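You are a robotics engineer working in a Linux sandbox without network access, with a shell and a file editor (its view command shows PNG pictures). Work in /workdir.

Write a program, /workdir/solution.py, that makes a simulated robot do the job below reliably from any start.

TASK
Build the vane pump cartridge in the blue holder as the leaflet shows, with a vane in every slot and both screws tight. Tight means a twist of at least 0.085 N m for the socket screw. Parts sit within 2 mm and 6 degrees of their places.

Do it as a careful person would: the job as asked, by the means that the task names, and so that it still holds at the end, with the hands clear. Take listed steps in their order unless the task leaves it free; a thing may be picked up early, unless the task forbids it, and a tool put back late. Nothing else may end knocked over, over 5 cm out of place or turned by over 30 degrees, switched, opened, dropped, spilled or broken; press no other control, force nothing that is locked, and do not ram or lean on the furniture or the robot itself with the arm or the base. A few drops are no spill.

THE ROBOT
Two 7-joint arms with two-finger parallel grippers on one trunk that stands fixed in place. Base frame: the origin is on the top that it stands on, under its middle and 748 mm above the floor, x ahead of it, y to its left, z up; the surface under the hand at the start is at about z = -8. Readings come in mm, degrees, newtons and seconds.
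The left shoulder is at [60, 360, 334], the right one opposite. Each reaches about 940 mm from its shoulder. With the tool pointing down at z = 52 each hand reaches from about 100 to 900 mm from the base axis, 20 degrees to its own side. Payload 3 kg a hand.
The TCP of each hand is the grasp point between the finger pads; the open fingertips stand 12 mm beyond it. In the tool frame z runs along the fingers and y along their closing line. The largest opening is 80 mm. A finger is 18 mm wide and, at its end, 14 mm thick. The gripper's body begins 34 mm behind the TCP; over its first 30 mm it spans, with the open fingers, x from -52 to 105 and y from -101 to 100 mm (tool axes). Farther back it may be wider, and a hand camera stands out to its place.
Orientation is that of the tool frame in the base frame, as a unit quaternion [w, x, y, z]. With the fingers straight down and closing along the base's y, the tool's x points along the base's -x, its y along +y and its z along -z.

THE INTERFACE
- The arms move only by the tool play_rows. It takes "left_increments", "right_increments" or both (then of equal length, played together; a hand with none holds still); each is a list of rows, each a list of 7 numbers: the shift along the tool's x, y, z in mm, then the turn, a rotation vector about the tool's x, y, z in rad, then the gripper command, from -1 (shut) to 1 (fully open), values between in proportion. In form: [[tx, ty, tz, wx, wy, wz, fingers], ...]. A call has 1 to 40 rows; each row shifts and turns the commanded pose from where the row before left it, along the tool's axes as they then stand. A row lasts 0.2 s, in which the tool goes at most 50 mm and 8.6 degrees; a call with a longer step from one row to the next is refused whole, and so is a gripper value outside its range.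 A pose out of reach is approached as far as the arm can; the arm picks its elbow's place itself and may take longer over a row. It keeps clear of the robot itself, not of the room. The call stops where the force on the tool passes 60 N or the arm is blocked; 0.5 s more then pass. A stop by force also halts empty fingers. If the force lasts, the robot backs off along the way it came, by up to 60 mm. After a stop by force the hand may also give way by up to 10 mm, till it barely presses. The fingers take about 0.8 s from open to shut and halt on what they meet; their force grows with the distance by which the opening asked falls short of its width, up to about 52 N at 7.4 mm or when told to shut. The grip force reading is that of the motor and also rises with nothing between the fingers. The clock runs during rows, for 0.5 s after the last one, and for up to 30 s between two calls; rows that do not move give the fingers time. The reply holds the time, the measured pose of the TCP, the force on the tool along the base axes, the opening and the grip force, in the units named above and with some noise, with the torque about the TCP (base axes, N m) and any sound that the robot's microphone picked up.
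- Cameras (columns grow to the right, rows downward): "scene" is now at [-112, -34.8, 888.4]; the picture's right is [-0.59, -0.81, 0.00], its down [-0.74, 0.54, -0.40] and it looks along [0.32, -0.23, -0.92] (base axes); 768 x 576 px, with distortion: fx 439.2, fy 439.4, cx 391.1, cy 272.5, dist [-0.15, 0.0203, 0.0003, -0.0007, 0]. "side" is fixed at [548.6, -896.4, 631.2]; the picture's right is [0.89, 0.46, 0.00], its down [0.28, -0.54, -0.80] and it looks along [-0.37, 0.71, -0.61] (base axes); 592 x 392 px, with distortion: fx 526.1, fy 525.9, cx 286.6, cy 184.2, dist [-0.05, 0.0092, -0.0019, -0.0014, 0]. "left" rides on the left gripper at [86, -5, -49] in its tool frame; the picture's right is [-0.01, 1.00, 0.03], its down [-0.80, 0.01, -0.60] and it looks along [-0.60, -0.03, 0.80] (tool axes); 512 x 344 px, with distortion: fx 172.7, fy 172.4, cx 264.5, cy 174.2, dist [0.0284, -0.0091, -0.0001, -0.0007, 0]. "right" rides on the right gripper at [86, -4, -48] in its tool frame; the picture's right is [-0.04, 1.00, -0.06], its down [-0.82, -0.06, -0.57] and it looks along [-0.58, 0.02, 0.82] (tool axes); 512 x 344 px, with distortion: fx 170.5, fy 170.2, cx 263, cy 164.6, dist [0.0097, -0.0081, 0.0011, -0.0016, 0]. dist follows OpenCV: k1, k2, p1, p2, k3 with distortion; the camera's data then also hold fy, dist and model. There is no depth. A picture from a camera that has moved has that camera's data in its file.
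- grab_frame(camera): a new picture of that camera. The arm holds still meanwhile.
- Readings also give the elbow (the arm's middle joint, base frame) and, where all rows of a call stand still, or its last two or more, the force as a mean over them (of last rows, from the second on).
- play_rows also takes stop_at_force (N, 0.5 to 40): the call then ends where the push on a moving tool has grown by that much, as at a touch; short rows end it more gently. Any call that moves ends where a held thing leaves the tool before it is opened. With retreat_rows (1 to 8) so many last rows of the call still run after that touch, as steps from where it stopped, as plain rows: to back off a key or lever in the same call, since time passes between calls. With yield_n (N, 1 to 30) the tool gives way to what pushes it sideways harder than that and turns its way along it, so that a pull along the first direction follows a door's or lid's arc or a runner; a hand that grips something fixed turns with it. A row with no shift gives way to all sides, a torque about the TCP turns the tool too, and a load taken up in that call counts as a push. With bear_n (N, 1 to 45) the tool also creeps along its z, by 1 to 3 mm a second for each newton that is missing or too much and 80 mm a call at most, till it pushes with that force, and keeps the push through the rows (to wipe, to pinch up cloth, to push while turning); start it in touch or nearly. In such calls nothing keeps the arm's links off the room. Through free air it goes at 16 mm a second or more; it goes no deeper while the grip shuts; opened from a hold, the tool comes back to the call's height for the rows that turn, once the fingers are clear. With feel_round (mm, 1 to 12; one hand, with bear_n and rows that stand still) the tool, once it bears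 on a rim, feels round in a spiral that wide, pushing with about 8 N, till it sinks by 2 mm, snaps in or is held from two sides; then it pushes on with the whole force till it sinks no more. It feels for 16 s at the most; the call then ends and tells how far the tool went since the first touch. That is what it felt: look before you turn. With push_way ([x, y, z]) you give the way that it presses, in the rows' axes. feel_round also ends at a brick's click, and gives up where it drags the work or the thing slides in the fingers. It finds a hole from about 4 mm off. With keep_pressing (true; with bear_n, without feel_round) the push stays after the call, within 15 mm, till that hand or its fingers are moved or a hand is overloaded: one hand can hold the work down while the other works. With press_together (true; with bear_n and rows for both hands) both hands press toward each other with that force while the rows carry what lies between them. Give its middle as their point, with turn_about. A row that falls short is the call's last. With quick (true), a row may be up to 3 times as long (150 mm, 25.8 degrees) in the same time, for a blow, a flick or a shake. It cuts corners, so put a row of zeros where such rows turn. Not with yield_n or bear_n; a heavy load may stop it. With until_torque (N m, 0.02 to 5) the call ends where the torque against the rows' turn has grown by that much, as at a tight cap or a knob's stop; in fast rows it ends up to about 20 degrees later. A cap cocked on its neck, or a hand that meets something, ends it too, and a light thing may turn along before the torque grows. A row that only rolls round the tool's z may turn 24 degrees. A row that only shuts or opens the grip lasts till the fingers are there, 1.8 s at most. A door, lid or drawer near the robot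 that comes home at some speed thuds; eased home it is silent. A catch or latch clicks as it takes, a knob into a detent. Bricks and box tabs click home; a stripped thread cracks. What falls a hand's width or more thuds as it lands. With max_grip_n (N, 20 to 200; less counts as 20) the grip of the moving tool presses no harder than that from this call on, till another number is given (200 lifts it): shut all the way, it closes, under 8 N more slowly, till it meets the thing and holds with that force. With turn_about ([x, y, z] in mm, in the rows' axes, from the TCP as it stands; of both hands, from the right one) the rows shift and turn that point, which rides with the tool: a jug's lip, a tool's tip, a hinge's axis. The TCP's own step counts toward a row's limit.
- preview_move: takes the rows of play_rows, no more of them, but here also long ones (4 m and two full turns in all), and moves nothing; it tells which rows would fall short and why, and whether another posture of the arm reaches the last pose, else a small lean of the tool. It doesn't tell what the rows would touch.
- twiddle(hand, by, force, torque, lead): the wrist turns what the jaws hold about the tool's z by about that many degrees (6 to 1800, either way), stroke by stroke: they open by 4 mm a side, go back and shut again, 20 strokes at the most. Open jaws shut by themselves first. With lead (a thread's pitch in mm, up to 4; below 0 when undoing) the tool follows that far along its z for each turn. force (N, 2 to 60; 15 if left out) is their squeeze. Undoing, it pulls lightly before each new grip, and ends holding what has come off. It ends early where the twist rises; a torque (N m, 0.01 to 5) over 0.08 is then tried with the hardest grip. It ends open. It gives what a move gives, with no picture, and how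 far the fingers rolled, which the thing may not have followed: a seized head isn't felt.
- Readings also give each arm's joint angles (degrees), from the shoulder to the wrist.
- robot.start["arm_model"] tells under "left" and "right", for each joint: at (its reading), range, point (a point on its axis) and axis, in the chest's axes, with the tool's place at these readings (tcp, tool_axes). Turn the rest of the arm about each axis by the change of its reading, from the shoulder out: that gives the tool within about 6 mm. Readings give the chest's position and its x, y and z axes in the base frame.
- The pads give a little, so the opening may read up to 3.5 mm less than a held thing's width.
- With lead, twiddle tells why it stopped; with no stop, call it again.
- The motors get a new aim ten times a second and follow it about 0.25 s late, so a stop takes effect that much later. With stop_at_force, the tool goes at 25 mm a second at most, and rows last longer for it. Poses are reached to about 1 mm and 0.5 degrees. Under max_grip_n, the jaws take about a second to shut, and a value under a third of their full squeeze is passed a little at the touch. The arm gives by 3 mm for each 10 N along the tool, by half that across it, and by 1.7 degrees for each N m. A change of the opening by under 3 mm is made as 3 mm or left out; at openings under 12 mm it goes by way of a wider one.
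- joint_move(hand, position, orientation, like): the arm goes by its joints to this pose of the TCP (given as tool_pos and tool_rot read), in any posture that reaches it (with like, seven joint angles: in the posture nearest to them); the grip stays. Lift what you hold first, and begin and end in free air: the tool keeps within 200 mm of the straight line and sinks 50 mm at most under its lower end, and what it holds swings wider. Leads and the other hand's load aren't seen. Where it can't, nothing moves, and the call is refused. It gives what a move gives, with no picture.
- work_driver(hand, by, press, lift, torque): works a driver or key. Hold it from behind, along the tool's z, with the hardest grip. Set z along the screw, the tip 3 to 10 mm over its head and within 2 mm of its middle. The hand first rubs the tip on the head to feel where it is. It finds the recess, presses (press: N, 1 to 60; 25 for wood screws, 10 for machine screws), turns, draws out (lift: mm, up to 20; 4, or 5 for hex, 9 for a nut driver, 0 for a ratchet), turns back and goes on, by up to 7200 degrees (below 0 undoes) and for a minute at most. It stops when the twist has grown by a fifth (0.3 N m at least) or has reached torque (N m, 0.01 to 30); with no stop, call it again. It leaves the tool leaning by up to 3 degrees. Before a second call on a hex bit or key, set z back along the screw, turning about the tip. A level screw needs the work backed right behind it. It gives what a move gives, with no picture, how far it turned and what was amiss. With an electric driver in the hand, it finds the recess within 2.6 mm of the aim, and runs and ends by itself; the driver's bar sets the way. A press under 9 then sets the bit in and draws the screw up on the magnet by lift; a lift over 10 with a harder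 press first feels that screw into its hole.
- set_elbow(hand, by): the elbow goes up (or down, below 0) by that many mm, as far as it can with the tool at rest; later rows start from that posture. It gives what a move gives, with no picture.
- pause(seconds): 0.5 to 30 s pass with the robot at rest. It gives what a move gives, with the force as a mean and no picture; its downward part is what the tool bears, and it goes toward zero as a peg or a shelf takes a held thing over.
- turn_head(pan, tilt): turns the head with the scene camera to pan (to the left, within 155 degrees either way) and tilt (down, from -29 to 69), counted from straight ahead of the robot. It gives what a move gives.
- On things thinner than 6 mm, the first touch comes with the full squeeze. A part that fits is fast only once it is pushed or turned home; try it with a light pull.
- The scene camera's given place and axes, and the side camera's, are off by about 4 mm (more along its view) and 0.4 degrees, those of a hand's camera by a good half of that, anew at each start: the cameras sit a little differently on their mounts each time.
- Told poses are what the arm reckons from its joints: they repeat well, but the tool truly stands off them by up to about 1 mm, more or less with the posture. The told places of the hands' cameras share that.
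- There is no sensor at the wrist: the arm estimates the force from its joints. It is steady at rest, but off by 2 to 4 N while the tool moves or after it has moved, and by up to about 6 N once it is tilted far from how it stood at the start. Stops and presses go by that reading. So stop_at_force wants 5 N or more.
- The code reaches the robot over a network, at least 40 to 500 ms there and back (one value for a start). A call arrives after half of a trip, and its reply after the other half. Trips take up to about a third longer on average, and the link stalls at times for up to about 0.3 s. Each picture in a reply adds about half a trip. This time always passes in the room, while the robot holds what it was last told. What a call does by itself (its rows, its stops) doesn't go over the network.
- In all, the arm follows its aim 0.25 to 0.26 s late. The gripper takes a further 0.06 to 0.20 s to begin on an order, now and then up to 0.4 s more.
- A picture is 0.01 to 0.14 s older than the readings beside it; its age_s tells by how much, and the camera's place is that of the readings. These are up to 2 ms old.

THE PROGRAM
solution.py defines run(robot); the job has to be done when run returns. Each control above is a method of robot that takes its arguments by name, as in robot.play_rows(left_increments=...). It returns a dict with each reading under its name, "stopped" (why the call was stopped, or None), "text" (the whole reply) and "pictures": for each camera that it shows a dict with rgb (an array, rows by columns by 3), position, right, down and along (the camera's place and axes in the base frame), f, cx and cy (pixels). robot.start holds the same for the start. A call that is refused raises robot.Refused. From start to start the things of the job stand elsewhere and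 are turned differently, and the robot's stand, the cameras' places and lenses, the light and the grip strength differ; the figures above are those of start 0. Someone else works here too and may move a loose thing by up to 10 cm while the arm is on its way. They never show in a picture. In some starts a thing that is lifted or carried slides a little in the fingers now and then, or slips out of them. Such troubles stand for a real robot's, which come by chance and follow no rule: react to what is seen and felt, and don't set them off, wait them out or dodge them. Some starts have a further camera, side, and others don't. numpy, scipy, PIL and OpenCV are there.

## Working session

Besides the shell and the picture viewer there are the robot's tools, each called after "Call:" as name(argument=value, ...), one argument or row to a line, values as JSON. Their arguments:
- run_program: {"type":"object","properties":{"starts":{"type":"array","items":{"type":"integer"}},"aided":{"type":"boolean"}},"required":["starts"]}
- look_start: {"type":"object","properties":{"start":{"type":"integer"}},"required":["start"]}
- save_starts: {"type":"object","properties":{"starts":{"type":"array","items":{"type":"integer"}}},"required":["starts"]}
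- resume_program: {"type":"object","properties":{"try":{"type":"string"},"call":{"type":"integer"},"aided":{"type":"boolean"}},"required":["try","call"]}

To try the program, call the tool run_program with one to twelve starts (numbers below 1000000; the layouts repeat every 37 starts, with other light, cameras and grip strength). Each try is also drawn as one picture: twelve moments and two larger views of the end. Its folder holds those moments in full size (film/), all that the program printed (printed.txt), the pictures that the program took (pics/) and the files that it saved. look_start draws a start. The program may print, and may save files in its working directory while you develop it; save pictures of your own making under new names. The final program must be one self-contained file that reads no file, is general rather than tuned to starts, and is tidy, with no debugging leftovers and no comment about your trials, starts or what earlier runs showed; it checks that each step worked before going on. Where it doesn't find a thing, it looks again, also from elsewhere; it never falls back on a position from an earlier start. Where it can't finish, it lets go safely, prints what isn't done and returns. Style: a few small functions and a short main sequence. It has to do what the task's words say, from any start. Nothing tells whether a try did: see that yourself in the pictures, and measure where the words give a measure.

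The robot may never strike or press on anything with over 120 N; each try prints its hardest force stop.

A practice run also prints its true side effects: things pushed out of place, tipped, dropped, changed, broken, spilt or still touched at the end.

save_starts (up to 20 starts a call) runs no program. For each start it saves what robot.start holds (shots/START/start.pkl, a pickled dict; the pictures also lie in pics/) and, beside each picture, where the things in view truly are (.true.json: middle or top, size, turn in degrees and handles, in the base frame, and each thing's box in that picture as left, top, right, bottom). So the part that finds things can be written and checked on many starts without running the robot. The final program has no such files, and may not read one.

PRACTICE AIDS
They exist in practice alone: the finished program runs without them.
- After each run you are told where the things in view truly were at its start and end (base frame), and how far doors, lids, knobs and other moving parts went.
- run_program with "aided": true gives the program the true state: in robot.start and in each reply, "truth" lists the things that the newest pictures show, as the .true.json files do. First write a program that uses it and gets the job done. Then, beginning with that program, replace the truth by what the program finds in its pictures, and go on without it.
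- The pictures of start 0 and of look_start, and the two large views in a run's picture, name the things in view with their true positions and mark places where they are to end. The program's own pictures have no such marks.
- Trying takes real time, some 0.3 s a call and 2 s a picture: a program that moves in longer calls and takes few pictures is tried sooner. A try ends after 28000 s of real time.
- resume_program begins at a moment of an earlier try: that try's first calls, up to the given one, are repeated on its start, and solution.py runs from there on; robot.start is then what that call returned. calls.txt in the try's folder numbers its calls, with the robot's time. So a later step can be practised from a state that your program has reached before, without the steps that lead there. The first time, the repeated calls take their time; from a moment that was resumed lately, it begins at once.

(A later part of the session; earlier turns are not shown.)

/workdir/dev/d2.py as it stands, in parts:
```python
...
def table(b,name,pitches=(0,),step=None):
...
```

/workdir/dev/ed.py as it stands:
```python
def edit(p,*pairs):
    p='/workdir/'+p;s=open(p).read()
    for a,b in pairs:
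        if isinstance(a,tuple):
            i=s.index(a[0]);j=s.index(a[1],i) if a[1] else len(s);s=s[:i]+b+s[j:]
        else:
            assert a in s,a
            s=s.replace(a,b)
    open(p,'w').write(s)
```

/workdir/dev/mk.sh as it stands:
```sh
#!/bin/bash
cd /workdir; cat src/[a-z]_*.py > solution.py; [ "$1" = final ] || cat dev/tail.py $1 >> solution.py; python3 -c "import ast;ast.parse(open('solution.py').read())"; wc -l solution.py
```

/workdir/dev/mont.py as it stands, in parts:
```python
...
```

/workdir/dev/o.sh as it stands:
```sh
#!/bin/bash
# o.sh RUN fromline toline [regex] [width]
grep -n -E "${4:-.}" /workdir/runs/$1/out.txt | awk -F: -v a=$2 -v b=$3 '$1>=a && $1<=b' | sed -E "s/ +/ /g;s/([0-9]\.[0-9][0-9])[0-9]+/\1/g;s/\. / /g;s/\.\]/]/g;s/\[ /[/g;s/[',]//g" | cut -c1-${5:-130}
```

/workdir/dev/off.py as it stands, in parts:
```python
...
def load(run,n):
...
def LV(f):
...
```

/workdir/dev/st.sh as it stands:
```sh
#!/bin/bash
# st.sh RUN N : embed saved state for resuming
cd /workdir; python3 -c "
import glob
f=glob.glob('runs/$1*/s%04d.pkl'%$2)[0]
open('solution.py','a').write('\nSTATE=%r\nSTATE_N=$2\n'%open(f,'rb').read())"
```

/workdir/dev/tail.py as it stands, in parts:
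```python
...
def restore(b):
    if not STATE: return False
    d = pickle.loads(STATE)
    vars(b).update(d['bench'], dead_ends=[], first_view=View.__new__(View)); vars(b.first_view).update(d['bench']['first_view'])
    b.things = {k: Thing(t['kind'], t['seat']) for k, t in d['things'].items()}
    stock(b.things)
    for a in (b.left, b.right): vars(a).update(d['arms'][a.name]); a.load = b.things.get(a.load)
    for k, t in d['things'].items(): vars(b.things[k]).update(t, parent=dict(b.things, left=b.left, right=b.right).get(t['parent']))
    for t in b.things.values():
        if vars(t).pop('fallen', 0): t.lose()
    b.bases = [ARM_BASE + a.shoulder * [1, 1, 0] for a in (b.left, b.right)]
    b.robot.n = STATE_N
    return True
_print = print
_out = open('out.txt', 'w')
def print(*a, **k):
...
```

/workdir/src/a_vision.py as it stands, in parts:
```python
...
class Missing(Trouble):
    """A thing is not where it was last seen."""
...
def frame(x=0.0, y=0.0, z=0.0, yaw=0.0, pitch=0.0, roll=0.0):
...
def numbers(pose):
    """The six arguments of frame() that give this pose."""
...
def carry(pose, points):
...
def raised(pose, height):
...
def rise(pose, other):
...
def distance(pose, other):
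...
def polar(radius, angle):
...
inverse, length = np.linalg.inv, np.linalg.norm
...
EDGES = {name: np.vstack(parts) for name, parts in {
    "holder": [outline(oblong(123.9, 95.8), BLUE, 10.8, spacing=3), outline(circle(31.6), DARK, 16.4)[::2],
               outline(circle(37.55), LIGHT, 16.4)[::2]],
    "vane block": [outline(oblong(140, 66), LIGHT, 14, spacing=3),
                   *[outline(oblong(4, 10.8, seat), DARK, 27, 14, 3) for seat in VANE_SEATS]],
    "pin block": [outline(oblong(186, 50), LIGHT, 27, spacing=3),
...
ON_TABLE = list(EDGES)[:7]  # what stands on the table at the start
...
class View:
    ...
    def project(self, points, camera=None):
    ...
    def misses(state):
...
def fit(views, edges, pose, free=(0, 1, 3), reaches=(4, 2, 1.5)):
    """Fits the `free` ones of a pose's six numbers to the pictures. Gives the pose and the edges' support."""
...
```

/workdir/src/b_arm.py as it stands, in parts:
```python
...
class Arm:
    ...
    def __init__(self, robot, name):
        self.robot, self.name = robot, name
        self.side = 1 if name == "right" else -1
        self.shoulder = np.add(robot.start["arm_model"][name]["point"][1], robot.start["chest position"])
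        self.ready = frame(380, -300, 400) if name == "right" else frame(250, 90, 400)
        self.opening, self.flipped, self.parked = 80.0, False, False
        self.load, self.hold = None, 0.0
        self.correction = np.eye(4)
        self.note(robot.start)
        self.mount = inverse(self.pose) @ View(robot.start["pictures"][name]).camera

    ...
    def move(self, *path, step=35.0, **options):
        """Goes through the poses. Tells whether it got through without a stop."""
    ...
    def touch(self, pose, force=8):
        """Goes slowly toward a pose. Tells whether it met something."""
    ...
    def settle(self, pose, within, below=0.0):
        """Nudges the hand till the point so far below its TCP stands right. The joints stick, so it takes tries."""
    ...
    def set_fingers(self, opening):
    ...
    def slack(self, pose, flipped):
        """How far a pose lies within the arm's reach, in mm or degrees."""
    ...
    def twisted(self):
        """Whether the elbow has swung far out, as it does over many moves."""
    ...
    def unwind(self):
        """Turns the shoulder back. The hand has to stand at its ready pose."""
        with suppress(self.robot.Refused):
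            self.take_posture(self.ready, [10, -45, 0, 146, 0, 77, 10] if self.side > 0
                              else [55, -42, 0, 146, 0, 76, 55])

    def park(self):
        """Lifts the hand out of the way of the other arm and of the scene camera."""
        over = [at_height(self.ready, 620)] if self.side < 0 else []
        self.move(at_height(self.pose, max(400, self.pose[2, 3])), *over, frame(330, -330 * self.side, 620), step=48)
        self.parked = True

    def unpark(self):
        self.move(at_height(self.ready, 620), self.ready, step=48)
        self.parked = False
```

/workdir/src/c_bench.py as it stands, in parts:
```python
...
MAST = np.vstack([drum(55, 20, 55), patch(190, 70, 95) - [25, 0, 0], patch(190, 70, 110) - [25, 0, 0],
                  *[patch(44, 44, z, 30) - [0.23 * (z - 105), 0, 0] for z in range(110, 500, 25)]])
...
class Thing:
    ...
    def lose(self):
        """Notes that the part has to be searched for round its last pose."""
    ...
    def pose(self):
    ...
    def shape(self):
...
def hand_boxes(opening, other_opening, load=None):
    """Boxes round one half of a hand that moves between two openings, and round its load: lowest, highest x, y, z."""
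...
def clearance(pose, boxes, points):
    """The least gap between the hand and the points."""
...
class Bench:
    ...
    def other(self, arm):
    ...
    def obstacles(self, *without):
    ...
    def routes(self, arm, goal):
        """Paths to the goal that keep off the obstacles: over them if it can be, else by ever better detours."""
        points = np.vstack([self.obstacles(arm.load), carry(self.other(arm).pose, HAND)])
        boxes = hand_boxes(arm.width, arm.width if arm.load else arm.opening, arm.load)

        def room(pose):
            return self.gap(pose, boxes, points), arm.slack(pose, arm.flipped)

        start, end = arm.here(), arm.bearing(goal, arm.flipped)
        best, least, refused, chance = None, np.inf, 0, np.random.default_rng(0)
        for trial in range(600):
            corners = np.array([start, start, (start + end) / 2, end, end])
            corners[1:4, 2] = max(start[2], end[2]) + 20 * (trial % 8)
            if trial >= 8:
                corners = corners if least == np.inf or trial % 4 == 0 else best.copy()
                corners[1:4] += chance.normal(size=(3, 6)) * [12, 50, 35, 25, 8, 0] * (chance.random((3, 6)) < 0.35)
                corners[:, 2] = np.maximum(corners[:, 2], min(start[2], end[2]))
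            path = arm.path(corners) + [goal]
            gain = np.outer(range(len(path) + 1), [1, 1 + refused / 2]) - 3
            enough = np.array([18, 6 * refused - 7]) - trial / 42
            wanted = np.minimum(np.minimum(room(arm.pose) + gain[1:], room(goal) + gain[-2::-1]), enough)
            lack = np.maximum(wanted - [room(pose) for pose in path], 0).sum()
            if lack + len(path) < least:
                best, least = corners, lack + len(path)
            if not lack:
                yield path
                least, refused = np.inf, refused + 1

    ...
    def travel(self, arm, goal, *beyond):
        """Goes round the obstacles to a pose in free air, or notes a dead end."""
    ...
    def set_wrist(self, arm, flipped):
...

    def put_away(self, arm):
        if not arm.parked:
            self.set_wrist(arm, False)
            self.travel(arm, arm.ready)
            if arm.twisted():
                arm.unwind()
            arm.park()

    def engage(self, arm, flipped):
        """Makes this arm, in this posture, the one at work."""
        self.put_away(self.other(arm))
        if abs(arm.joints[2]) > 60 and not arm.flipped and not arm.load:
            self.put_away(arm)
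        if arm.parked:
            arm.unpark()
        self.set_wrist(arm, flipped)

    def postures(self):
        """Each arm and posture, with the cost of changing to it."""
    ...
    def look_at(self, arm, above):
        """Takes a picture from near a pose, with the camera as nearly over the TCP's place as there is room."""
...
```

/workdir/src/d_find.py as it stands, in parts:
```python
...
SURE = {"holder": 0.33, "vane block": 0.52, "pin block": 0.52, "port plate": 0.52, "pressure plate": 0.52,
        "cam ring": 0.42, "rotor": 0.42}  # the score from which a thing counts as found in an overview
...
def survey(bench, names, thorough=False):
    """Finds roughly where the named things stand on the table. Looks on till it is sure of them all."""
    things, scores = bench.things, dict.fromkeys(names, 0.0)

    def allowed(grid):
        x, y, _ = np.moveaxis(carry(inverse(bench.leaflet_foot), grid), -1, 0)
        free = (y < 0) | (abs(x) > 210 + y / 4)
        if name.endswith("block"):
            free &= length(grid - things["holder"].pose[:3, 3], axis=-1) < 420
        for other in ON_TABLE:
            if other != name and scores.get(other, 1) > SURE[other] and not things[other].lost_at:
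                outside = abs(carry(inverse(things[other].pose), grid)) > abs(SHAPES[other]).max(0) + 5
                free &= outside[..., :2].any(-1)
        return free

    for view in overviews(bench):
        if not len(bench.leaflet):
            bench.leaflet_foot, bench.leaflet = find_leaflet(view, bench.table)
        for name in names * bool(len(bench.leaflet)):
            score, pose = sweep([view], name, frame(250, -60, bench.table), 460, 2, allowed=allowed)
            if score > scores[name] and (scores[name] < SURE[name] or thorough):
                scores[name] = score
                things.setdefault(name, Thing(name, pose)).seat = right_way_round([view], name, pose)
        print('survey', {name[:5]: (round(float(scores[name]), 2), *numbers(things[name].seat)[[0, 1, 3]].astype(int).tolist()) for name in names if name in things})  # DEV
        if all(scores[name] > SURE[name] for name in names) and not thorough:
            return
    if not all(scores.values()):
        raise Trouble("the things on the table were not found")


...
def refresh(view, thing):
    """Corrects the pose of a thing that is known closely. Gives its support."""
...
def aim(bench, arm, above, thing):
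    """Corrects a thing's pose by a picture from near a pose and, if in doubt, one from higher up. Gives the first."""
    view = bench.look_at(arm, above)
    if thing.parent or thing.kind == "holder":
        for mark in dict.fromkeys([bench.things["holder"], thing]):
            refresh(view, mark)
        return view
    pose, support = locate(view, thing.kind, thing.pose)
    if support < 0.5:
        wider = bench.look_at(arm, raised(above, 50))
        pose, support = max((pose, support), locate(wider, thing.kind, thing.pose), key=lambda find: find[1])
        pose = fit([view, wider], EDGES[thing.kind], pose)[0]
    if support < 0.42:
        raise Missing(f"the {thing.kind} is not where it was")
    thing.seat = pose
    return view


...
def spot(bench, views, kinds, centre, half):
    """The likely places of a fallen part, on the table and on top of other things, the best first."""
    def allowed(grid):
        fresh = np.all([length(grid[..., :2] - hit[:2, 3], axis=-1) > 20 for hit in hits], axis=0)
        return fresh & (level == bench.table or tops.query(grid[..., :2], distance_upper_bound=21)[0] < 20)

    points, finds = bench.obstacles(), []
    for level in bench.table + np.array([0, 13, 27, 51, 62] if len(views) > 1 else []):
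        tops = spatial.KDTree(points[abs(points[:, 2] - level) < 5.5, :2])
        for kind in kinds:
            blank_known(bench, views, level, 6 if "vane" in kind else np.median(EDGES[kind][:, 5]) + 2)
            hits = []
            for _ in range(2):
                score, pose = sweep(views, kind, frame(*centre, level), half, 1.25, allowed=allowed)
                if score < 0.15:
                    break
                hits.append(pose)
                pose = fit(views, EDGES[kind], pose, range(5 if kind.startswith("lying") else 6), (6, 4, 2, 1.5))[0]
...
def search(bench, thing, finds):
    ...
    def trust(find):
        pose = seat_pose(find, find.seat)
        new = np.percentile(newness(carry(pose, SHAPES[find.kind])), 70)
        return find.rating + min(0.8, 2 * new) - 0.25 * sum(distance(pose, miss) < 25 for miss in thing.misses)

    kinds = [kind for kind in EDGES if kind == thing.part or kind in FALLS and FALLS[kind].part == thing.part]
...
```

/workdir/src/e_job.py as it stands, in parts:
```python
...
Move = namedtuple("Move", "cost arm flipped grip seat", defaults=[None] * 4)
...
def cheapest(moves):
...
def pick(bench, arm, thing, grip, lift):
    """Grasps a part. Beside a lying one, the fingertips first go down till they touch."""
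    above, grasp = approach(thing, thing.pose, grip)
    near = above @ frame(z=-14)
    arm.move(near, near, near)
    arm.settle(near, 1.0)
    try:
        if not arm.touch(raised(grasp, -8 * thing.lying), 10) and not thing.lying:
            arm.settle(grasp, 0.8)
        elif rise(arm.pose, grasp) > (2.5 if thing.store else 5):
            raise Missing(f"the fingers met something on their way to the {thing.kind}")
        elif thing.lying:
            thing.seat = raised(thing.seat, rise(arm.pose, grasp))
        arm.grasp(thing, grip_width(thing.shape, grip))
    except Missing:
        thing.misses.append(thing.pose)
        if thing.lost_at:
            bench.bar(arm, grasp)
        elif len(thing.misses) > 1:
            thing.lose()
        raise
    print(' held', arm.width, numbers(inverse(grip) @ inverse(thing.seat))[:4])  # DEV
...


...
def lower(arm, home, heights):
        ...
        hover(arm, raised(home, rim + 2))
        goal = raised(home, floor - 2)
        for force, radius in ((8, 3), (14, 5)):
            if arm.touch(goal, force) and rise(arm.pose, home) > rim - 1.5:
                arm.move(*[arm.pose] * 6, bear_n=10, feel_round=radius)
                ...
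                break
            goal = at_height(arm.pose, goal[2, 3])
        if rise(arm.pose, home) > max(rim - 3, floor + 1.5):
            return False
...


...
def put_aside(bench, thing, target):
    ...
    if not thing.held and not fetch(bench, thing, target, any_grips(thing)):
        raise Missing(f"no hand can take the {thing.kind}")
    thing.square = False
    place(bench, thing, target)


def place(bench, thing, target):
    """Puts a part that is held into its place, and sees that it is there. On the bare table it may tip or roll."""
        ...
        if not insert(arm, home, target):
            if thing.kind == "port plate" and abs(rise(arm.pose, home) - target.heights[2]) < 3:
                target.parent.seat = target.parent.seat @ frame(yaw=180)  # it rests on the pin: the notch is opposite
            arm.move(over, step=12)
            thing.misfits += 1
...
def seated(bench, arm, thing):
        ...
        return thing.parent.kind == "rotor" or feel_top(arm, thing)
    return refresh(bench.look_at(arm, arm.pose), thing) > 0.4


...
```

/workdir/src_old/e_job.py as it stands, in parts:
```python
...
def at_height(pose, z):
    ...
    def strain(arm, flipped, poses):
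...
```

```bash
cd /workdir && cp -r src src_ctx8 && cd dev && cat > e1.py <<'E'
from ed import edit
edit('src/e_job.py',
('''            if thing.kind == "port plate" and abs(rise(arm.pose, home) - target.heights[2]) < 3:
                target.parent.seat = target.parent.seat @ frame(yaw=180)  # it rests on the pin: the notch is opposite
''',''),
('''        goal = raised(home, floor - 2)
        for force, radius in ((8, 3), (14, 5)):
''','''        goal, unloaded = raised(home, floor - 2), arm.force
        for force, radius in ((8, 3), (14, 5), (14, 5)):
'''),
('''            goal = at_height(arm.pose, goal[2, 3])
''','''            goal = at_height(frame(*0.2 * np.subtract(arm.force, unloaded)) @ arm.pose, goal[2, 3])
'''),
('''    return refresh(bench.look_at(arm, arm.pose), thing) > 0.4
''','''    view = bench.look_at(arm, arm.pose)
    seen = fit([view], EDGES[thing.kind], thing.pose, range(6), (6, 4, 2, 1.5))[0]
    print(' seated', numbers(inverse(thing.pose) @ seen), length(carry(seen - thing.pose, EDGES[thing.kind][:, [0, 1, 5]]), axis=1).max().round(1))  # DEV
    return length(carry(seen - thing.pose, EDGES[thing.kind][:, [0, 1, 5]]), axis=1).max() < 6 and refresh(view, thing) > 0.4
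'''))
edit('src/b_arm.py',
('''        self.ready = frame(380, -300, 400) if name == "right" else frame(250, 90, 400)
''','''        self.ready = frame(380, -300, 400) if name == "right" else frame(318, -9, 400)
        self.rest = frame(330, -330, 620) if name == "right" else frame(400, 190, 700)
'''),
('[55, -42, 0, 146, 0, 76, 55]','[55, -19, 0, 129, 0, 70, 55]'),
('''        over = [at_height(self.ready, 620)] if self.side < 0 else []
        self.move(at_height(self.pose, max(400, self.pose[2, 3])), *over, frame(330, -330 * self.side, 620), step=48)
''','''        self.move(at_height(self.pose, max(400, self.pose[2, 3])), self.rest, step=48)
'''),
('self.move(at_height(self.ready, 620), self.ready, step=48)','self.move(self.ready, step=48)'))
edit('src/c_bench.py',
('''            corners[1:4, 2] = max(start[2], end[2]) + 20 * (trial % 8)
''','''            corners[1:4, 2] = np.maximum(corners[1:4, 2], min(max(start[2], end[2]), 220) + 25 * (trial % 8))
'''),
(('    def put_away(self','        if arm.parked:\n            arm.unpark'),'''    def put_away(self, arm):
        if not arm.parked:
            self.set_wrist(arm, False)
            try:
                self.travel(arm, arm.ready)
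            finally:
                if arm.twisted() and arm.pose[2, 3] > 350:
                    arm.unwind()
            arm.park()

    def engage(self, arm, flipped):
        """Makes this arm, in this posture, the one at work."""
        self.put_away(self.other(arm))
        if abs(arm.joints[2]) > 60 and not arm.flipped:
            self.put_away(arm)
'''))
edit('src/d_find.py',
('''    """Finds roughly where the named things stand on the table. Looks on till it is sure of them all."""
    things, scores = bench.things, dict.fromkeys(names, 0.0)
''','''    """Finds roughly where the named things stand on the table. Looks on till it is sure of them all.

    A thing that has not been missed at its place keeps it, unless it is plainly seen elsewhere.
    """
    things = bench.things
    scores = {name: 0.9 * SURE[name] if name in things and not things[name].misses else 0.0 for name in names}
'''),
('''    if support < 0.42:
        raise Missing''','''    if support < 0.42:
        thing.misses.append(thing.pose)
        raise Missing'''))
E
python3 e1.py; cd ..; cat dev/sim.py | head -80; dev/o.sh 049_start97 1 400 "trouble|driven|work_dr" 150 | tail -22
```

```text
# offline dry run of build() with perfect arms and vision
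from off import *
import off,traceback,io,contextlib
G=vars(off)
import os
if 'FLIP' in os.environ: Bench.postures=(lambda f:lambda s:f(s)[:2])(Bench.postures)
def dry(n,verbose=False):
    b=layout(n);st={'routes':0}
    class R:
        Refused=RuntimeError
        def set_elbow(s,**k): return None
        def work_driver(s,**k): return dict(stopped='twist',turned=0)
    b.robot=R()
    def move(s,*path,**k):
        s.pose=path[-1].copy();s.width=s.hold if s.load else s.opening;return True
    def grasp(s,thing,width):
        if thing.held and thing.parent is s: raise Missing()
        thing.lost_at=None
        s.width=width;s.opening=0;seat=inverse(s.pose)@thing.pose;s.load,s.hold,thing.parent,thing.seat=thing,width,s,seat
    def tp(s,pose,like): s.pose=pose;print('FLIP')
    Arm.move=move;Arm.grasp=grasp;Arm.reaches=lambda s,p:True;Arm.take_posture=tp;Arm.look=lambda s:None
    Arm.here=lambda s:s.bearing(s.pose,s.flipped)
    note=Arm.note;Arm.note=lambda s,r:r
    G.update(locate=lambda v,n,g:(g,1),refresh=lambda v,t:1,which_plate=lambda v,p:'port plate',in_hand=lambda *a:0,mark_state=lambda *a:0,fit=lambda v,e,p,f:(p,1),survey=lambda *a:0,feel_top=lambda *a:1,press_home=lambda *a:1,find_fallen=lambda b,t,g=0:setattr(t,'lost_at',None))
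    for a in (b.left,b.right): a.park();a.joints=[0]*7
    b.first_poses={k:(t.kind,t.pose) for k,t in b.things.items()};b.left.robot=b.right.robot=b.robot
    o=io.StringIO();t=time.time()
    with contextlib.redirect_stdout(o):
        try: [f(b,*a) for _,f,*a in STEPS[1:]]
        except Trouble as e: print('FAIL',e)
        except Exception: print('FAIL',traceback.format_exc()[-130:].replace('\n',' '))
    Arm.note=note
    L=o.getvalue().splitlines()
    if verbose: print('\n'.join(l for l in L if l[0]!=' '))
    seq=''.join(('!'+l.split()[1][:2] if l.endswith('inf False') else 'L' if 'left' in l else 'F' if 'True' in l else 'R') if l.startswith('plan') else '~' if l=='FLIP' else '' for l in L)
    print(n,f'{time.time()-t:.0f}s',seq,'max',max((float(l.split('(')[0].split()[-1]),l.split()[1]) for l in L if l.startswith('plan') and 'inf' not in l),*dict.fromkeys(l for l in L if l.startswith(('FAIL','trouble')) or l.startswith('roomy') and any(c in l.split(']')[0] for c in '123456789')),flush=True)
if __name__=='__main__':
    for n in map(int,sys.argv[1:]): dry(n,len(sys.argv)==2)
185: driven [248.6 -16.7 142.4 132.1 -0.8 -0.1]
186: #561 work_driver 111.0
187: driven [248.8 -16.7 141.8 121.4 -1 -0.4]
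188: #563 work_driver 131.0
189: driven [250 -16.3 139.5 77.1 -0.9 0 ]
190: #565 work_driver the twist has grown 339.0
191: driven [250.4 -17.3 134.9 -60.7 -0.4 0.1]
192: #567 work_driver the twist has grown 0.0
193: driven [250.3 -17.3 134.8 -73.4 -0.7 -0 ]
198: #581 work_driver 635.0
199: driven [256.5 33.9 144.5 76.6 -1.8 0.2]
200: #583 work_driver 301.0
201: driven [255.6 32.9 144.1 81.3 -1.9 0.3]
202: #585 work_driver 614.0
203: driven [255.9 33.3 140.4 76.7 -2.3 0.8]
204: #587 work_driver 171.0
205: driven [255.2 31 141.7 78.4 -2.8 0.1]
206: #589 work_driver the twist has grown 21.0
207: driven [255.8 32.1 135.6 -64.5 -1.7 -0.6]
208: #591 work_driver the twist has grown 0.0
209: driven [257 29.7 133.6 -71.3 -1.9 -0.7]
215:trouble: the left hand was stopped on its way to [250 90 400]
```

```bash
cd /workdir && dev/o.sh 049_start86 1 400 "trouble|spot|leads|trust|FALLEN" 190 | head -24; ls runs/049_start86/s*.pkl | tr '\n' ' ' | sed 's/runs.049_start86.//g'; echo; dev/o.sh 049_start102 1 400 "trouble|spot|leads|trust|FALLEN|plan flat" 190 | head -14;  ls runs/049_start102/s*.pkl | tr '\n' ' ' | sed 's/runs.049_start102.//g'
```

```text
53: leads (317 27 0.51) (271 37 0.51) (547 -177 0.15) (-93 -37 0.17)
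54:#193#196#199#203 spot (1.41 cam ring 298 24 1 -2 0 0) (1.09 upturned cam ring 298 24 1 41 0 0) (0.29 upturned cam ring 305 6 2 41 1 -4)
55: trust 2.11
56:FALLEN cam ring 203 [298 24 0 -2] sq err [0 -1 0] 0
123:trouble: the vane slipped out of the fingers
124: leads (260 -151 0.17) (364 -291 0.26) (306 -113 0.16) (146 -149 0.17) (420 -225 0.19)
125:#412#416#420#423 spot (0.62 flat vane 265 -145 12 -88 -13 -3) (0.5 vane 282 -138 62 -42 5 5) (0.49 vane on edge 271 -154 29 -85 -17 10)
126:#427#430#433#437 spot (0.63 vane on edge 378 -281 12 50 0 -15) (0.61 vane 371 -301 12 44 13 -2) (0.5 vane 392 -274 14 55 -5 -1)
127:#440#443#446#449 spot (0.52 vane 313 -133 53 37 -16 0) (0.47 flat vane 321 -137 53 -30 1 -6) (0.46 flat vane 294 -138 63 -60 7 -19)
128:#452#455#458#461 spot (0.77 flat vane 144 -146 26 -28 -18 -9) (0.68 vane on edge 134 -128 12 10 2 2) (0.61 vane 139 -131 26 -7 -9 -1)
129:#464#467#470#473 spot (0.85 vane 293 -135 50 -16 -8 0) (0.84 vane 313 -143 52 -17 -4 -2) (0.81 vane 299 -164 63 -42 8 4)
130:#477#480#483#486 spot (0.59 vane 303 -146 51 11 -6 -8) (0.52 flat vane 294 -157 63 -66 5 2) (0.5 flat vane 298 -131 48 28 4 -1)
131:#489#492#495#498 spot (0.59 flat vane 296 -167 53 -44 -10 1) (0.59 vane 313 -155 51 -6 -13 -3) (0.59 flat vane 297 -159 62 -62 9 11)
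132:#501#504#507#510 spot (0.71 vane 301 -150 51 42 -6 -1) (0.6 vane 318 -163 50 71 -2 1) (0.54 vane on edge 304 -171 51 -28 -8 12)
133:#514#517#520#523 spot (1.03 flat vane 420 -253 11 -40 0 7) (0.9 vane on edge 381 -278 5 50 0 -1) (0.89 vane 408 -245 13 49 -1 5)
134:#526#529#533#537 spot (0.57 vane on edge 446 -278 13 -40 0 -16) (0.53 vane on edge 396 -259 11 50 0 -2) (0.51 vane 398 -269 14 50 7 5)
135:#541#544#548#552 spot (0.64 vane on edge 377 -282 13 50 0 -14) (0.54 vane 394 -272 12 48 1 5) (0.49 vane 376 -291 15 55 -9 4)
136:#555#558#561#564 spot (0.87 flat vane 504 -143 50 -54 4 0) (0.87 vane on edge 299 -84 1 -40 3 -12) (0.68 vane 311 -108 51 -14 -6 8)
137:#568#571#574#577 spot (0.57 vane 514 -141 51 -64 6 5) (0.53 flat vane 510 -167 51 -35 1 4) (0.5 flat vane 502 -133 52 -88 9 3)
138:#580#583#586#589 spot (0.37 vane 304 -88 12 -42 2 -2) (0.32 flat vane 282 -87 14 51 1 19) (0.31 flat vane 303 -84 13 -28 1 -18)
139:#598#601#604#607 spot (0.59 flat vane 129 -130 7 6 12 3) (0.53 flat vane 152 -149 -7 -9 -27 6) (0.45 vane on edge 33 58 26 -10 0 -9)
140:#614#618#622#626 spot (0.81 vane on edge 124 -133 10 15 8 -18) (0.68 flat vane 139 -166 22 -56 11 -6) (0.61 flat vane 125 -153 19 59 -20 -15)
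141:#636#639#642#645 spot (0.76 vane 133 -124 16 27 -8 -6) (0.7 vane on edge 134 -128 14 22 -17 -11) (0.63 flat vane 149 -129 7 -20 6 6)
142: spot
s0033.pkl s0062.pkl s0087.pkl s0123.pkl s0153.pkl s0228.pkl s0251.pkl s0272.pkl s0303.pkl s0326.pkl s0361.pkl s0385.pkl s0402.pkl s1011.pkl s1263.pkl s1827.pkl s2411.pkl s2435.pkl s2459.pkl s2483.pkl s2507.pkl 
74:trouble: the vane slipped out of the fingers
75: leads (206 -189 0.32) (220 -251 0.17) (132 -253 0.17) (108 -163 0.16) (118 -195 0.15)
76:#247#251#254#258 spot (1.52 flat vane 187 -194 0 21 -2 -7) (1.18 flat vane 187 -193 1 21 -3 -4) (0.74 vane 184 -182 12 -18 9 -15)
77: trust 1.52
78:FALLEN flat vane 258 [187 -194 0 21] sq err [-1 1 -0] 90
79: leads (206 -189 0.33) (218 -241 0.16) (112 -175 0.16) (146 -81 0.17) (132 -253 0.16)
80:#269#273#276#280 spot (1.5 flat vane 187 -193 0 20 -2 -1) (1.18 flat vane 187 -193 2 21 -3 -4) (0.83 vane 188 -178 13 -24 2 -1)
81: trust 1.5
82:FALLEN flat vane 280 [187 -193 0 20] sq err [-1 0 -0] 90
83:plan flat vane inf False
84:plan flat vane inf False
85:trouble: no hand can take the flat vane
86: leads (206 -189 0.33) (220 -251 0.17) (132 -253 0.17) (118 -195 0.16) (108 -165 0.15)
87:#291#295#298#302 spot (1.5 flat vane 187 -193 0 20 -2 -2) (1.18 flat vane 187 -193 0 21 -2 -2) (0.7 vane 185 -180 13 -32 7 -11)
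s0033.pkl s0061.pkl s0093.pkl s0127.pkl s0160.pkl s0183.pkl s0225.pkl s0237.pkl s0280.pkl s0324.pkl s0367.pkl s0412.pkl 
```

```bash
cd /workdir && cat dev/vw.py; cat > dev/t2.py <<'E'
exec(open('/workdir/dev/off.py').read())
from PIL import Image
ims=[]
for run,ns,c in (('049_start86',(412,416,420,423),(265,-145,5)),('049_start102',(247,251,254,258),(187,-194,0))):
    row=[]
    for n in ns:
        v=LV(f'/workdir/runs/{run}/v{n:04d}.pkl');p=v.project(np.array([c],float))[0].astype(int)
        h=70 if '86' in run else 110
        row.append(np.array(Image.fromarray(v.rgb).crop((p[0]-h,p[1]-h,p[0]+h,p[1]+h)).resize((350,350),Image.BICUBIC)))
    ims.append(np.hstack(row))
Image.fromarray(np.vstack(ims)).save('/workdir/out/m.png')
E
python3 dev/t2.py
```

```text
import sys,glob,pickle,cv2
from mont import mont
d=glob.glob(f'/workdir/runs/{sys.argv[1]}')[0]
ims=[]
for n in sys.argv[2:]:
    r=pickle.load(open(f'{d}/v{int(n):04d}.pkl','rb'));im=list(r['pictures'].values())[0]['rgb'][...,::-1].copy();cv2.putText(im,n,(3,20),0,.6,(0,255,255),2);ims.append(im)
mont(ims,2 if len(ims)<5 else 3,'/workdir/out/m.png')
```

View /workdir/out/m.png

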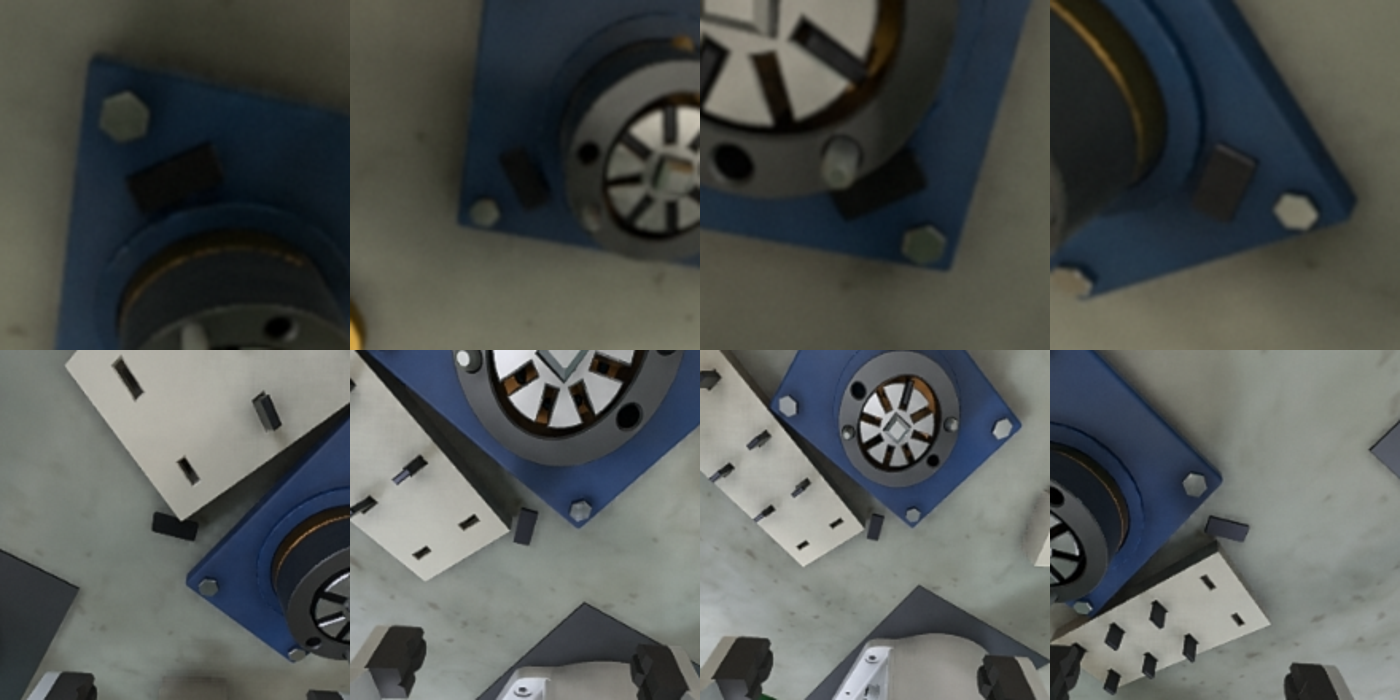

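```bash
cd /workdir && dev/o.sh 049_start86 142 900 "trouble|trust|FALLEN|plan" 150 | head -30; cat > dev/t2.py <<'E'
exec(open('/workdir/dev/off.py').read())
b=load('049_start86',402)
t=[t for t in b.things.values() if t.lost_at][0];print(t.kind,t.lost_at,b.table)
for k in (0,0.5,1,1.5):
    vs=[LV(f'/workdir/runs/049_start86/v{n:04d}.pkl') for n in (412,416,420,423)]
    for v in vs: v.layers[0]+=k*np.maximum(-v.layers[1],0)
    print(k);spot(b,vs,['vane','flat vane','vane on edge'],(260,-151),27)
E
python3 dev/t2.py; grep -o '"name": "vane"[^}]*' runs/049_start86/*.json 2>/dev/null | head -3; ls runs/049_start86 | grep -v pkl
```

```text
146: trust 0.87
147:FALLEN flat vane 693 [144 -145 21 -28] [-18 -9] err [120 0 -13] 90
170: trust 0.82
171:FALLEN flat vane 1001 [265 -145 10 -88] [-14 0] err [-1 -0 -0] 90
172:plan flat vane 8.8 (left False [-1.0 -5.0 -97.0 8.0])
173:trouble: the fingers met something on their way to the flat vane
193:trouble: the vane has fallen and is not found
215: trust 0.86
216:FALLEN flat vane 1534 [511 -166 50 -48] sq err [-189 21 -14] 0
239:trouble: the vane has fallen and is not found
261: trust 0.83
262:FALLEN flat vane 2107 [150 -130 6 -26] [4 -9] err [114 -15 5] 90
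282: trust 0.8
283:FALLEN flat vane 2364 [135 -155 22 -75] [7 -23] err [129 10 -13] 90
284:plan flat vane 5.8 (left False [-1.0 -7.0 -94.0 -0.0])
288: trust 1.36
289:FALLEN vane 2399 [291 28 0 52] sq err [12 -167 26] 0
290:plan vane 4.3 (left False [0.0 0.0 180.0 0.0])
293:plan vane 4.3 (left False [0.0 0.0 180.0 0.0])
296:trouble: the vane is not where it was
304:plan vane inf False
305:plan vane inf False
306:trouble: no hand can take the vane
314:plan vane inf False
315:plan vane inf False
316:trouble: no hand can take the vane
324:plan vane inf False
325:plan vane inf False
326:trouble: no hand can take the vane
334:plan vane inf False
vane (np.float64(252.21929531569506), np.float64(-135.2424755030121)) -5.183807470869656
0
 spot (0.62, 'flat vane', 265, -145, 13, -88, -13, -3) (0.51, 'vane', 282, -138, 62, -42, 5, 5) (0.44, 'flat vane', 288, -151, 64, 39, -1, 4)
0.5
 spot (0.89, 'flat vane', 264, -145, 12, -89, -11, -2) (0.48, 'vane', 252, -147, 17, 62, 7, 11) (0.48, 'vane', 288, -136, 50, 70, 0, -6)
1
 spot (1.11, 'flat vane', 264, -145, 11, -93, 1, 1) (0.54, 'flat vane', 243, -133, 12, 69, 12, -15) (0.49, 'vane on edge', 285, -149, 53, 43, 7, -15)
1.5
 spot (1.24, 'flat vane', 264, -145, 11, -93, 0, 2) (0.58, 'vane', 287, -135, 51, 73, 0, -6) (0.55, 'vane', 284, -173, 63, -31, 1, -4)
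calls.txt
film
film.png
log.txt
out.txt
pics
printed.txt
solution.py
```

```bash
cd /workdir/dev && cat > e1.py <<'E'
from ed import edit
edit('src/e_job.py',
('''        raise Missing(f"no hand can take the {thing.kind}")
    thing.square = False
    place(bench, thing, target)
''','''        return drag_out(bench, thing)
    thing.square = False
    place(bench, thing, target)


def drag_out(bench, thing):
    """Drags a part out of a tight spot, under the shut fingertips. One that stands on its rim is pulled over."""
    def tightness(shift):
        gaps = [walls.query(thing.points[:, :2] + share * shift)[0].min() for share in (0.2, 0.5, 1)]
        return 10 * np.exp(-np.array(gaps) / 15).sum() - abs(shift @ (thing.pose @ thing.lean)[:2, 2])

    points, (reach, _, height) = bench.obstacles(thing), thing.shape.max(0)
    points = points[points[:, 2] > thing.pose[2, 3] + 2.5]
    walls = spatial.KDTree(points[:, :2])
    shifts = sorted(polar(40, np.arange(0, 360, 20)), key=tightness)[:4]
    starts = [(thing.pose @ frame(along * reach, 0, height, yaw, pitch) @ frame(-8 * np.sign(pitch), 0, 12),
               3 * abs(along) + abs(pitch) ** 0.5)
              for along, yaw, pitch in product((0, -0.6, 0.6), range(0, 360, 30), (0, -5, 5, -30, 30))]
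    move = cheapest(Move(change + rank + effort + bench.strain(arm, flipped, [start, end], hand_boxes(0, 0), points),
                         arm, flipped, start, end)
                    for arm, flipped, change in bench.postures() for start, effort in starts
                    for rank, end in enumerate(frame(*shift) @ start for shift in shifts))
    cost, arm, flipped, start, end = move
    print('drag', round(cost, 1), cost < np.inf and (arm.name, flipped, numbers(inverse(thing.pose) @ start), (end - start)[:2, 3]))  # DEV
    if thing.parent or cost == np.inf:
        raise Missing(f"no hand can take the {thing.kind}")
    bench.engage(arm, flipped)
    arm.set_fingers(0)
    bench.travel(arm, start @ frame(z=30), start)
    arm.settle(start @ frame(z=30), 1.0)
    arm.touch(start @ frame(z=-6))
    arm.move(frame(*(end - start)[:2, 3]) @ arm.pose, step=3, bear_n=7)
    arm.move(arm.pose @ frame(z=40), step=12)
    thing.seat = end @ inverse(start) @ thing.seat
    thing.lose()
'''),
('(2.5 if thing.store else 5)','(2.5 + 1.5 * thing.lying if thing.store else 5)'))
edit('src/d_find.py',
('''    points, finds = bench.obstacles(), []
    for level''','''    points, finds = bench.obstacles(), []
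    for view in views * (kinds[0] in ("vane", "screw", "key")):
        view.layers[0] += 1.8 * np.maximum(-0.1 - view.layers[1], 0)  # lets a dark part stand out on blue
    for level'''),
('''        return find.rating + min(0.8, 2 * new) - 0.25 * sum(distance(pose, miss) < 25 for miss in thing.misses)
''','''        doubt = length(pose[:2, 3] - thing.lost_at) / 1000 + sum(distance(pose, miss) < 25 for miss in thing.misses) / 5
        return find.rating + min(0.8, 2 * new) - doubt
'''))
E
python3 e1.py; cd ..; cat > dev/t2.py <<'E'
exec(open('/workdir/dev/off.py').read())
b=load('049_start86',402)
vs=[LV(f'/workdir/runs/049_start86/v{n:04d}.pkl') for n in (412,416,420,423)]
spot(b,vs,['vane','flat vane','vane on edge'],(260,-151),27)
b=load('049_start102',237)
vs=[LV(f'/workdir/runs/049_start102/v{n:04d}.pkl') for n in (247,251,254,258)]
spot(b,vs,['vane','flat vane','vane on edge'],(206,-189),27)
b=load('049_start102',280)
t=[t for t in b.things.values() if t.lost_at][0]
t0=time.time()
try: drag_out(b,t)
except Exception as e: print(repr(e),time.time()-t0)
E
python3 dev/t2.py; dev/mk.sh; dev/st.sh 049_start102 280
```

```text
 spot (1.04, 'flat vane', 264, -145, 11, -93, -1, 3) (0.61, 'flat vane', 243, -133, 13, 67, 10, -12) (0.55, 'vane', 269, -129, 11, 50, -1, -6)
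 spot (1.52, 'flat vane', 187, -193, 0, 20, -2, 0) (0.81, 'vane', 189, -177, 12, -20, 0, -1) (0.71, 'vane', 234, -164, 51, 67, -3, -5)
drag inf False
Missing('no hand can take the flat vane') 1.157996416091919
1890 solution.py
```

```bash
cd /workdir; cat dev/t1.py | head -30; cat > dev/t2.py <<'E'
exec(open('/workdir/dev/off.py').read())
b=load('049_start102',280)
t=[t for t in b.things.values() if t.lost_at][0]
print(t.kind,numbers(t.pose),t.lost_at)
b=load('049_start102',324)
t=[t for t in b.things.values() if t.lost_at][0]
print(t.kind,numbers(t.pose),t.lost_at)
try: drag_out(b,t)
except Exception as e: print(repr(e))
E
python3 dev/t2.py; sed -n '278,284p' runs/049_start102/calls.txt | cut -c1-150
```

```text
exec(open('/workdir/dev/off.py').read())
def why(b,arm,fl,poses,th,w):
    bx=hand_boxes(w,w+ROOM);ob={k:t.points for k,t in b.things.items() if t is not th}|dict(mast=MAST,lb=b.bases[0],rb=b.bases[1],leaf=b.leaflet)
    g={k:min(clearance(p,bx,v) for p in poses) for k,v in ob.items()}
    return round(min(arm.slack(p,fl) for p in poses)),{k[:6]:round(v) for k,v in g.items() if v<4}
if __name__=='__main__':
  b=load('045_start41',165);T=b.things;r=T['rotor']
  print({k[:7]:numbers(T[k].pose)[[0,1,3]].round().tolist() for k in ON_TABLE})
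  res=[]
  for g in any_grips(r):
    for arm,fl,_ in b.postures():
        s,gp=why(b,arm,fl,approach(r,r.pose,g),r,37)
        res.append((min([s+12,*gp.values()]),arm.name,fl,numbers(r.pose@g)[3:5].round().tolist(),s,gp))
  for x in sorted(res,key=lambda x:-x[0])[:6]: print(x)
  b=load('045_start65',341);T=b.things
  print({k[:7]:numbers(T[k].pose)[[0,1,3]].round().tolist() for k in ON_TABLE},numbers(b.leaflet_foot)[:4])
  for i in range(1,9):
    v=T[f'vane {i}'];print(i,v.pose[:2,3].round(),*[(arm.name[0],int(fl),*why(b,arm,fl,approach(v,v.pose,g),v,3)) for g in square_grips('vane') for arm,fl,_ in b.postures() if arm.slack(v.pose@g,fl)>-25 and not fl])
flat vane [ 186.6 -193.4   -1.1   20.3    0.     0. ] (np.float64(196.9706459395304), np.float64(-173.89981876951666))
flat vane [ 186.7 -193.4   -1.1   20.4    0.     0. ] (np.float64(196.9706459395304), np.float64(-173.89981876951666))
drag inf False
Missing('no hand can take the flat vane')
278 394.9 s play_rows
279 396.0 s set_elbow
280 396.1 s grab_frame
281 403.0 s preview_move
282 411.6 s play_rows
283 413.8 s play_rows
284 415.5 s set_elbow
```

```bash
cd /workdir/dev; cat > t2.py <<'E'
from t1 import *
b=load('049_start102',280)
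t=[t for t in b.things.values() if t.lost_at][0]
print({k[:7]:numbers(b.things[k].pose)[[0,1,3]].round().tolist() for k in ON_TABLE})
ob={k:x.points for k,x in b.things.items() if x is not t}|dict(mast=MAST,lb=b.bases[0],rb=b.bases[1],leaf=b.leaflet)
for along,yaw,pitch in product((0,-.6),(0,90,180,270),(0,5,-5)):
    p=t.pose@frame(along*11.75,0,3,yaw,pitch)@frame(-8*np.sign(pitch),0,12)
    print(along,yaw,pitch,round(b.left.slack(p,False)),{k[:6]:round(c) for k,v in ob.items() if (c:=clearance(p,hand_boxes(0,0),v))<4})
E
python3 t2.py
```

```text
{'holder': [262.0, -160.0, -97.0], 'vane bl': [180.0, -107.0, -111.0], 'pin blo': [311.0, -371.0, -58.0], 'port pl': [263.0, -161.0, -94.0], 'pressur': [375.0, -91.0, 74.0], 'cam rin': [262.0, -161.0, 85.0], 'rotor': [261.0, -160.0, 84.0]}
0 0 0 -17 {'vane b': -6}
0 0 5 -16 {'vane b': 1, 'cam ri': 3}
0 0 -5 -19 {'holder': 3, 'vane b': -5}
0 90 0 17 {'holder': -7, 'vane b': -1, 'cam ri': -1, 'rotor': -1, 'vane 4': -1, 'dowel ': -9}
0 90 5 18 {'holder': -8, 'cam ri': -3, 'rotor': -3, 'vane 4': -1, 'dowel ': -7}
0 90 -5 17 {'holder': -7, 'vane b': -3, 'cam ri': -3, 'rotor': -2, 'vane 4': 0, 'dowel ': -10}
0 180 0 73 {'holder': 1, 'vane b': -6, 'dowel ': -1}
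0 180 5 72 {'holder': 3, 'vane b': -5}
0 180 -5 74 {'holder': -6, 'vane b': 1, 'cam ri': -3, 'rotor': -2, 'vane 4': -1, 'dowel ': -4}
0 270 0 73 {'holder': -7, 'vane b': -1, 'cam ri': -1, 'rotor': -1, 'vane 4': -1, 'dowel ': -9}
0 270 5 73 {'holder': -7, 'vane b': -3, 'cam ri': -3, 'rotor': -2, 'vane 4': 0, 'dowel ': -10}
0 270 -5 72 {'holder': -8, 'cam ri': -3, 'rotor': -3, 'vane 4': -1, 'dowel ': -7}
-0.6 0 0 -18 {'vane b': 1}
-0.6 0 5 -17 {'vane b': 1}
-0.6 0 -5 -19 {'vane b': -6, 'rb': 3}
-0.6 90 0 18 {'holder': -7, 'vane b': -1, 'cam ri': -1, 'rotor': -1, 'vane 4': -1, 'dowel ': -9}
-0.6 90 5 18 {'holder': -8, 'cam ri': -3, 'rotor': -3, 'vane 4': -1, 'dowel ': -7, 'rb': 3}
-0.6 90 -5 18 {'holder': -7, 'vane b': -4, 'cam ri': -3, 'rotor': -2, 'vane 4': 0, 'dowel ': -9, 'rb': 2}
-0.6 180 0 72 {'holder': 1, 'vane b': 1, 'dowel ': -1}
-0.6 180 5 71 {'vane b': -6}
-0.6 180 -5 73 {'holder': -7, 'vane b': 1, 'cam ri': -3, 'rotor': -2, 'vane 4': -2, 'dowel ': -4}
-0.6 270 0 72 {'holder': -7, 'vane b': -1, 'cam ri': -1, 'rotor': -1, 'vane 4': -1, 'dowel ': -9}
-0.6 270 5 72 {'holder': -7, 'vane b': -4, 'cam ri': -3, 'rotor': -2, 'vane 4': 0, 'dowel ': -9, 'rb': 2}
-0.6 270 -5 72 {'holder': -8, 'cam ri': -3, 'rotor': -3, 'vane 4': -1, 'dowel ': -7, 'rb': 3}
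```

```bash
cd /workdir/dev && cat > e1.py <<'E'
from ed import edit
edit('src/e_job.py',
(('def drag_out','    if thing.parent or cost'),'''def fingertip_poses(thing):
    """Poses in which the shut fingertips rest on a part, ever more leaning and off its middle, with their costs."""
    chance, corner = np.random.default_rng(0), thing.shape.max(0)
    for spread in np.linspace(0.2, 1, 2500):
        x, y, aside, pitch = chance.uniform(-spread, spread, 4)
        spot = frame(*corner * [0.7 * x, 0.5 * y, 1], chance.uniform(0, 360), 35 * pitch)
        yield thing.pose @ spot @ frame(-8 * np.sign(pitch), 10 * aside, 12), 5 * length([x, y, aside, pitch])


def drag_out(bench, thing):
    """Drags a part out of a tight spot, under the shut fingertips. One that stands on its rim is pulled over."""
    def tightness(shift):
        gaps = [walls.query(thing.points[:, :2] + share * shift)[0].min() for share in (0.2, 0.5, 1)]
        return 10 * np.exp(-np.array(gaps) / 15).sum() - abs(shift @ (thing.pose @ thing.lean)[:2, 2])

    def weighed(move, pose):
        return move.cost + bench.strain(move.arm, move.flipped, [pose], hand_boxes(0, 0), points)

    points = bench.obstacles(thing)
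    points = points[points[:, 2] > thing.pose[2, 3] + 2.5]
    walls = spatial.KDTree(points[:, :2])
    shifts = [frame(*shift) for shift in sorted(polar(40, np.arange(0, 360, 20)), key=tightness)[:5]]
    moves = [Move(change + effort, arm, flipped, start)
             for start, effort in fingertip_poses(thing) for arm, flipped, change in bench.postures()]
    moves = sorted((move._replace(cost=weighed(move, move.grip)) for move in moves), key=lambda move: move.cost)
    cost, arm, flipped, start, shift = cheapest(move._replace(cost=rank + weighed(move, shift @ move.grip), seat=shift)
                                                for move in moves[:100] for rank, shift in enumerate(shifts))
    print('drag', round(cost, 1), cost < np.inf and (arm.name, flipped, numbers(inverse(thing.pose) @ start), shift[:2, 3]))  # DEV
'''),
('arm.move(frame(*(end - start)[:2, 3]) @ arm.pose','arm.move(shift @ arm.pose'),
('end @ inverse(start) @ thing.seat','shift @ thing.seat'))
E
python3 e1.py; cd ..; cat > dev/t2.py <<'E'
exec(open('/workdir/dev/off.py').read())
b=load('049_start102',280)
t=[t for t in b.things.values() if t.lost_at][0]
t0=time.time()
try: drag_out(b,t)
except Exception as e: print(repr(e),time.time()-t0)
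E
python3 dev/t2.py; dev/mk.sh; dev/st.sh 049_start102 280
```

```text
drag 3.8 ('left', False, array([  -7.1,   -4.3,   15.2, -135.5,   -1.2,    0. ]), array([-20. , -34.6]))
AttributeError("'Mock' object has no attribute 'play_rows'") 2.3388054370880127
1899 solution.py
```

Call:
resume_program(
  try="049_start102",
  call=280,
  aided=true,
)

```text
start 102: the program ran to its end; ended at 407 s after 3 calls; force stops 0; side effects: none; picture: runs/050_start102/film.png
truly, at the start (base frame, mm): notched port plate middle [404.0, -259.0, 6.0], turned -110.0 degrees; slotted rotor middle [133.0, 87.0, 11.0], turned 18.0 degrees; cam ring middle [164.0, -39.0, 11.0], turned 76.0 degrees; hubbed pressure plate middle [377.0, -92.0, 12.0], turned 78.0 degrees; vane middle [132.0, -160.0, 16.0], turned -165.0 degrees; vane middle [142.0, -195.0, 16.0], turned -165.0 degrees; vane middle [151.0, -230.0, 16.0], turned -165.0 degrees; vane middle [161.0, -265.0, 16.0], turned -165.0 degrees; vane middle [167.0, -151.0, 16.0], turned -165.0 degrees; vane middle [176.0, -186.0, 16.0], turned 16.0 degrees; vane middle [186.0, -220.0, 16.0], turned -165.0 degrees; vane middle [195.0, -255.0, 16.0], turned -165.0 degrees; dowel pin middle [272.0, -309.0, 27.0], turned -103.0 degrees; dowel pin middle [291.0, -338.0, 27.0], turned 17.0 degrees; socket screw middle [309.0, -367.0, 29.0], turned 163.0 degrees; socket screw middle [327.0, -396.0, 29.0], turned 157.0 degrees
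truly, at the end (base frame, mm): notched port plate middle [261.0, -160.0, 18.0], turned -95.0 degrees; slotted rotor middle [261.0, -159.0, 37.0], turned 85.0 degrees; cam ring middle [262.0, -160.0, 37.0], turned 85.0 degrees; hubbed pressure plate middle [377.0, -92.0, 12.0], turned 78.0 degrees; vane middle [183.0, -50.0, 16.0], turned 159.0 degrees; vane middle [170.0, -84.0, 16.0], turned 159.0 degrees; vane middle [157.0, -116.0, 16.0], turned 159.0 degrees; vane middle [276.0, -155.0, 37.0], turned -163.0 degrees; vane middle [217.0, -63.0, 16.0], turned 155.0 degrees; vane middle [203.0, -96.0, 16.0], turned -21.0 degrees; vane middle [191.0, -130.0, 16.0], turned 159.0 degrees; vane middle [186.0, -193.0, 0.0], turned 110.0 degrees; dowel pin middle [246.0, -140.0, 34.0], turned -98.0 degrees; dowel pin middle [277.0, -180.0, 34.0], turned 146.0 degrees; socket screw middle [309.0, -366.0, 29.0], turned 163.0 degrees; socket screw middle [327.0, -395.0, 29.0], turned 157.0 degrees
```

```bash
cd /workdir; cat runs/050_start102/out.txt | cut -c1-250 | head; cat runs/050_start102/log.txt | cut -c1-250 | head -5
```

```text
EXC park:556 < put_away:770 < overviews:806 < news:1030 < search:1077 < find_fallen:1092 < install:1622 < fill_slot:1684 < persist:1604 < fill_slots:1697 < run:1781 < run:1852 AttributeError("'Arm' object has no attribute 'rest'")
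calls 283 cpu 0
281 None preview_move {'left_increments': 20}     {'every row is in reach': ''} every row is in reach
282 405.1 play_rows {'left_increments': 40} [249.5, 89.3, 400.4] [2.6, -1.1, 0.7] 79.8 [19.2, -48.2, 27.5, 145.6, 20.5, 79.8, 34.7] {} 
283 406.7 set_elbow {'hand': 'left', 'by': 200} [249.7, 89.2, 401.2] [2.3, -1.1, 1.0] 79.8 [48.8, -42.2, 4.9, 146.5, 3.4, 75.6, 51.7] {'left hand out of reach, approached as far as the arm can': 'row 1'} 
```

```bash
cd /workdir/dev && cat > e1.py <<'E'
from ed import edit
edit('dev/tail.py',
("    b.robot.n = STATE_N\n","    b.robot.n = STATE_N\n    b.left.ready, b.left.rest, b.right.rest = frame(318, -9, 400), frame(400, 190, 700), frame(330, -330, 620)\n"))
E
python3 e1.py; cd ..; cat > dev/x3.py <<'E'
# stop after the next successful install
_mark = mark_state
def mark_state(b, thing):
    _mark(b, thing)
    if thing: raise SystemError('dev stop')
E
dev/mk.sh dev/x3.py; dev/st.sh 049_start102 280
```

```text
1905 solution.py
```

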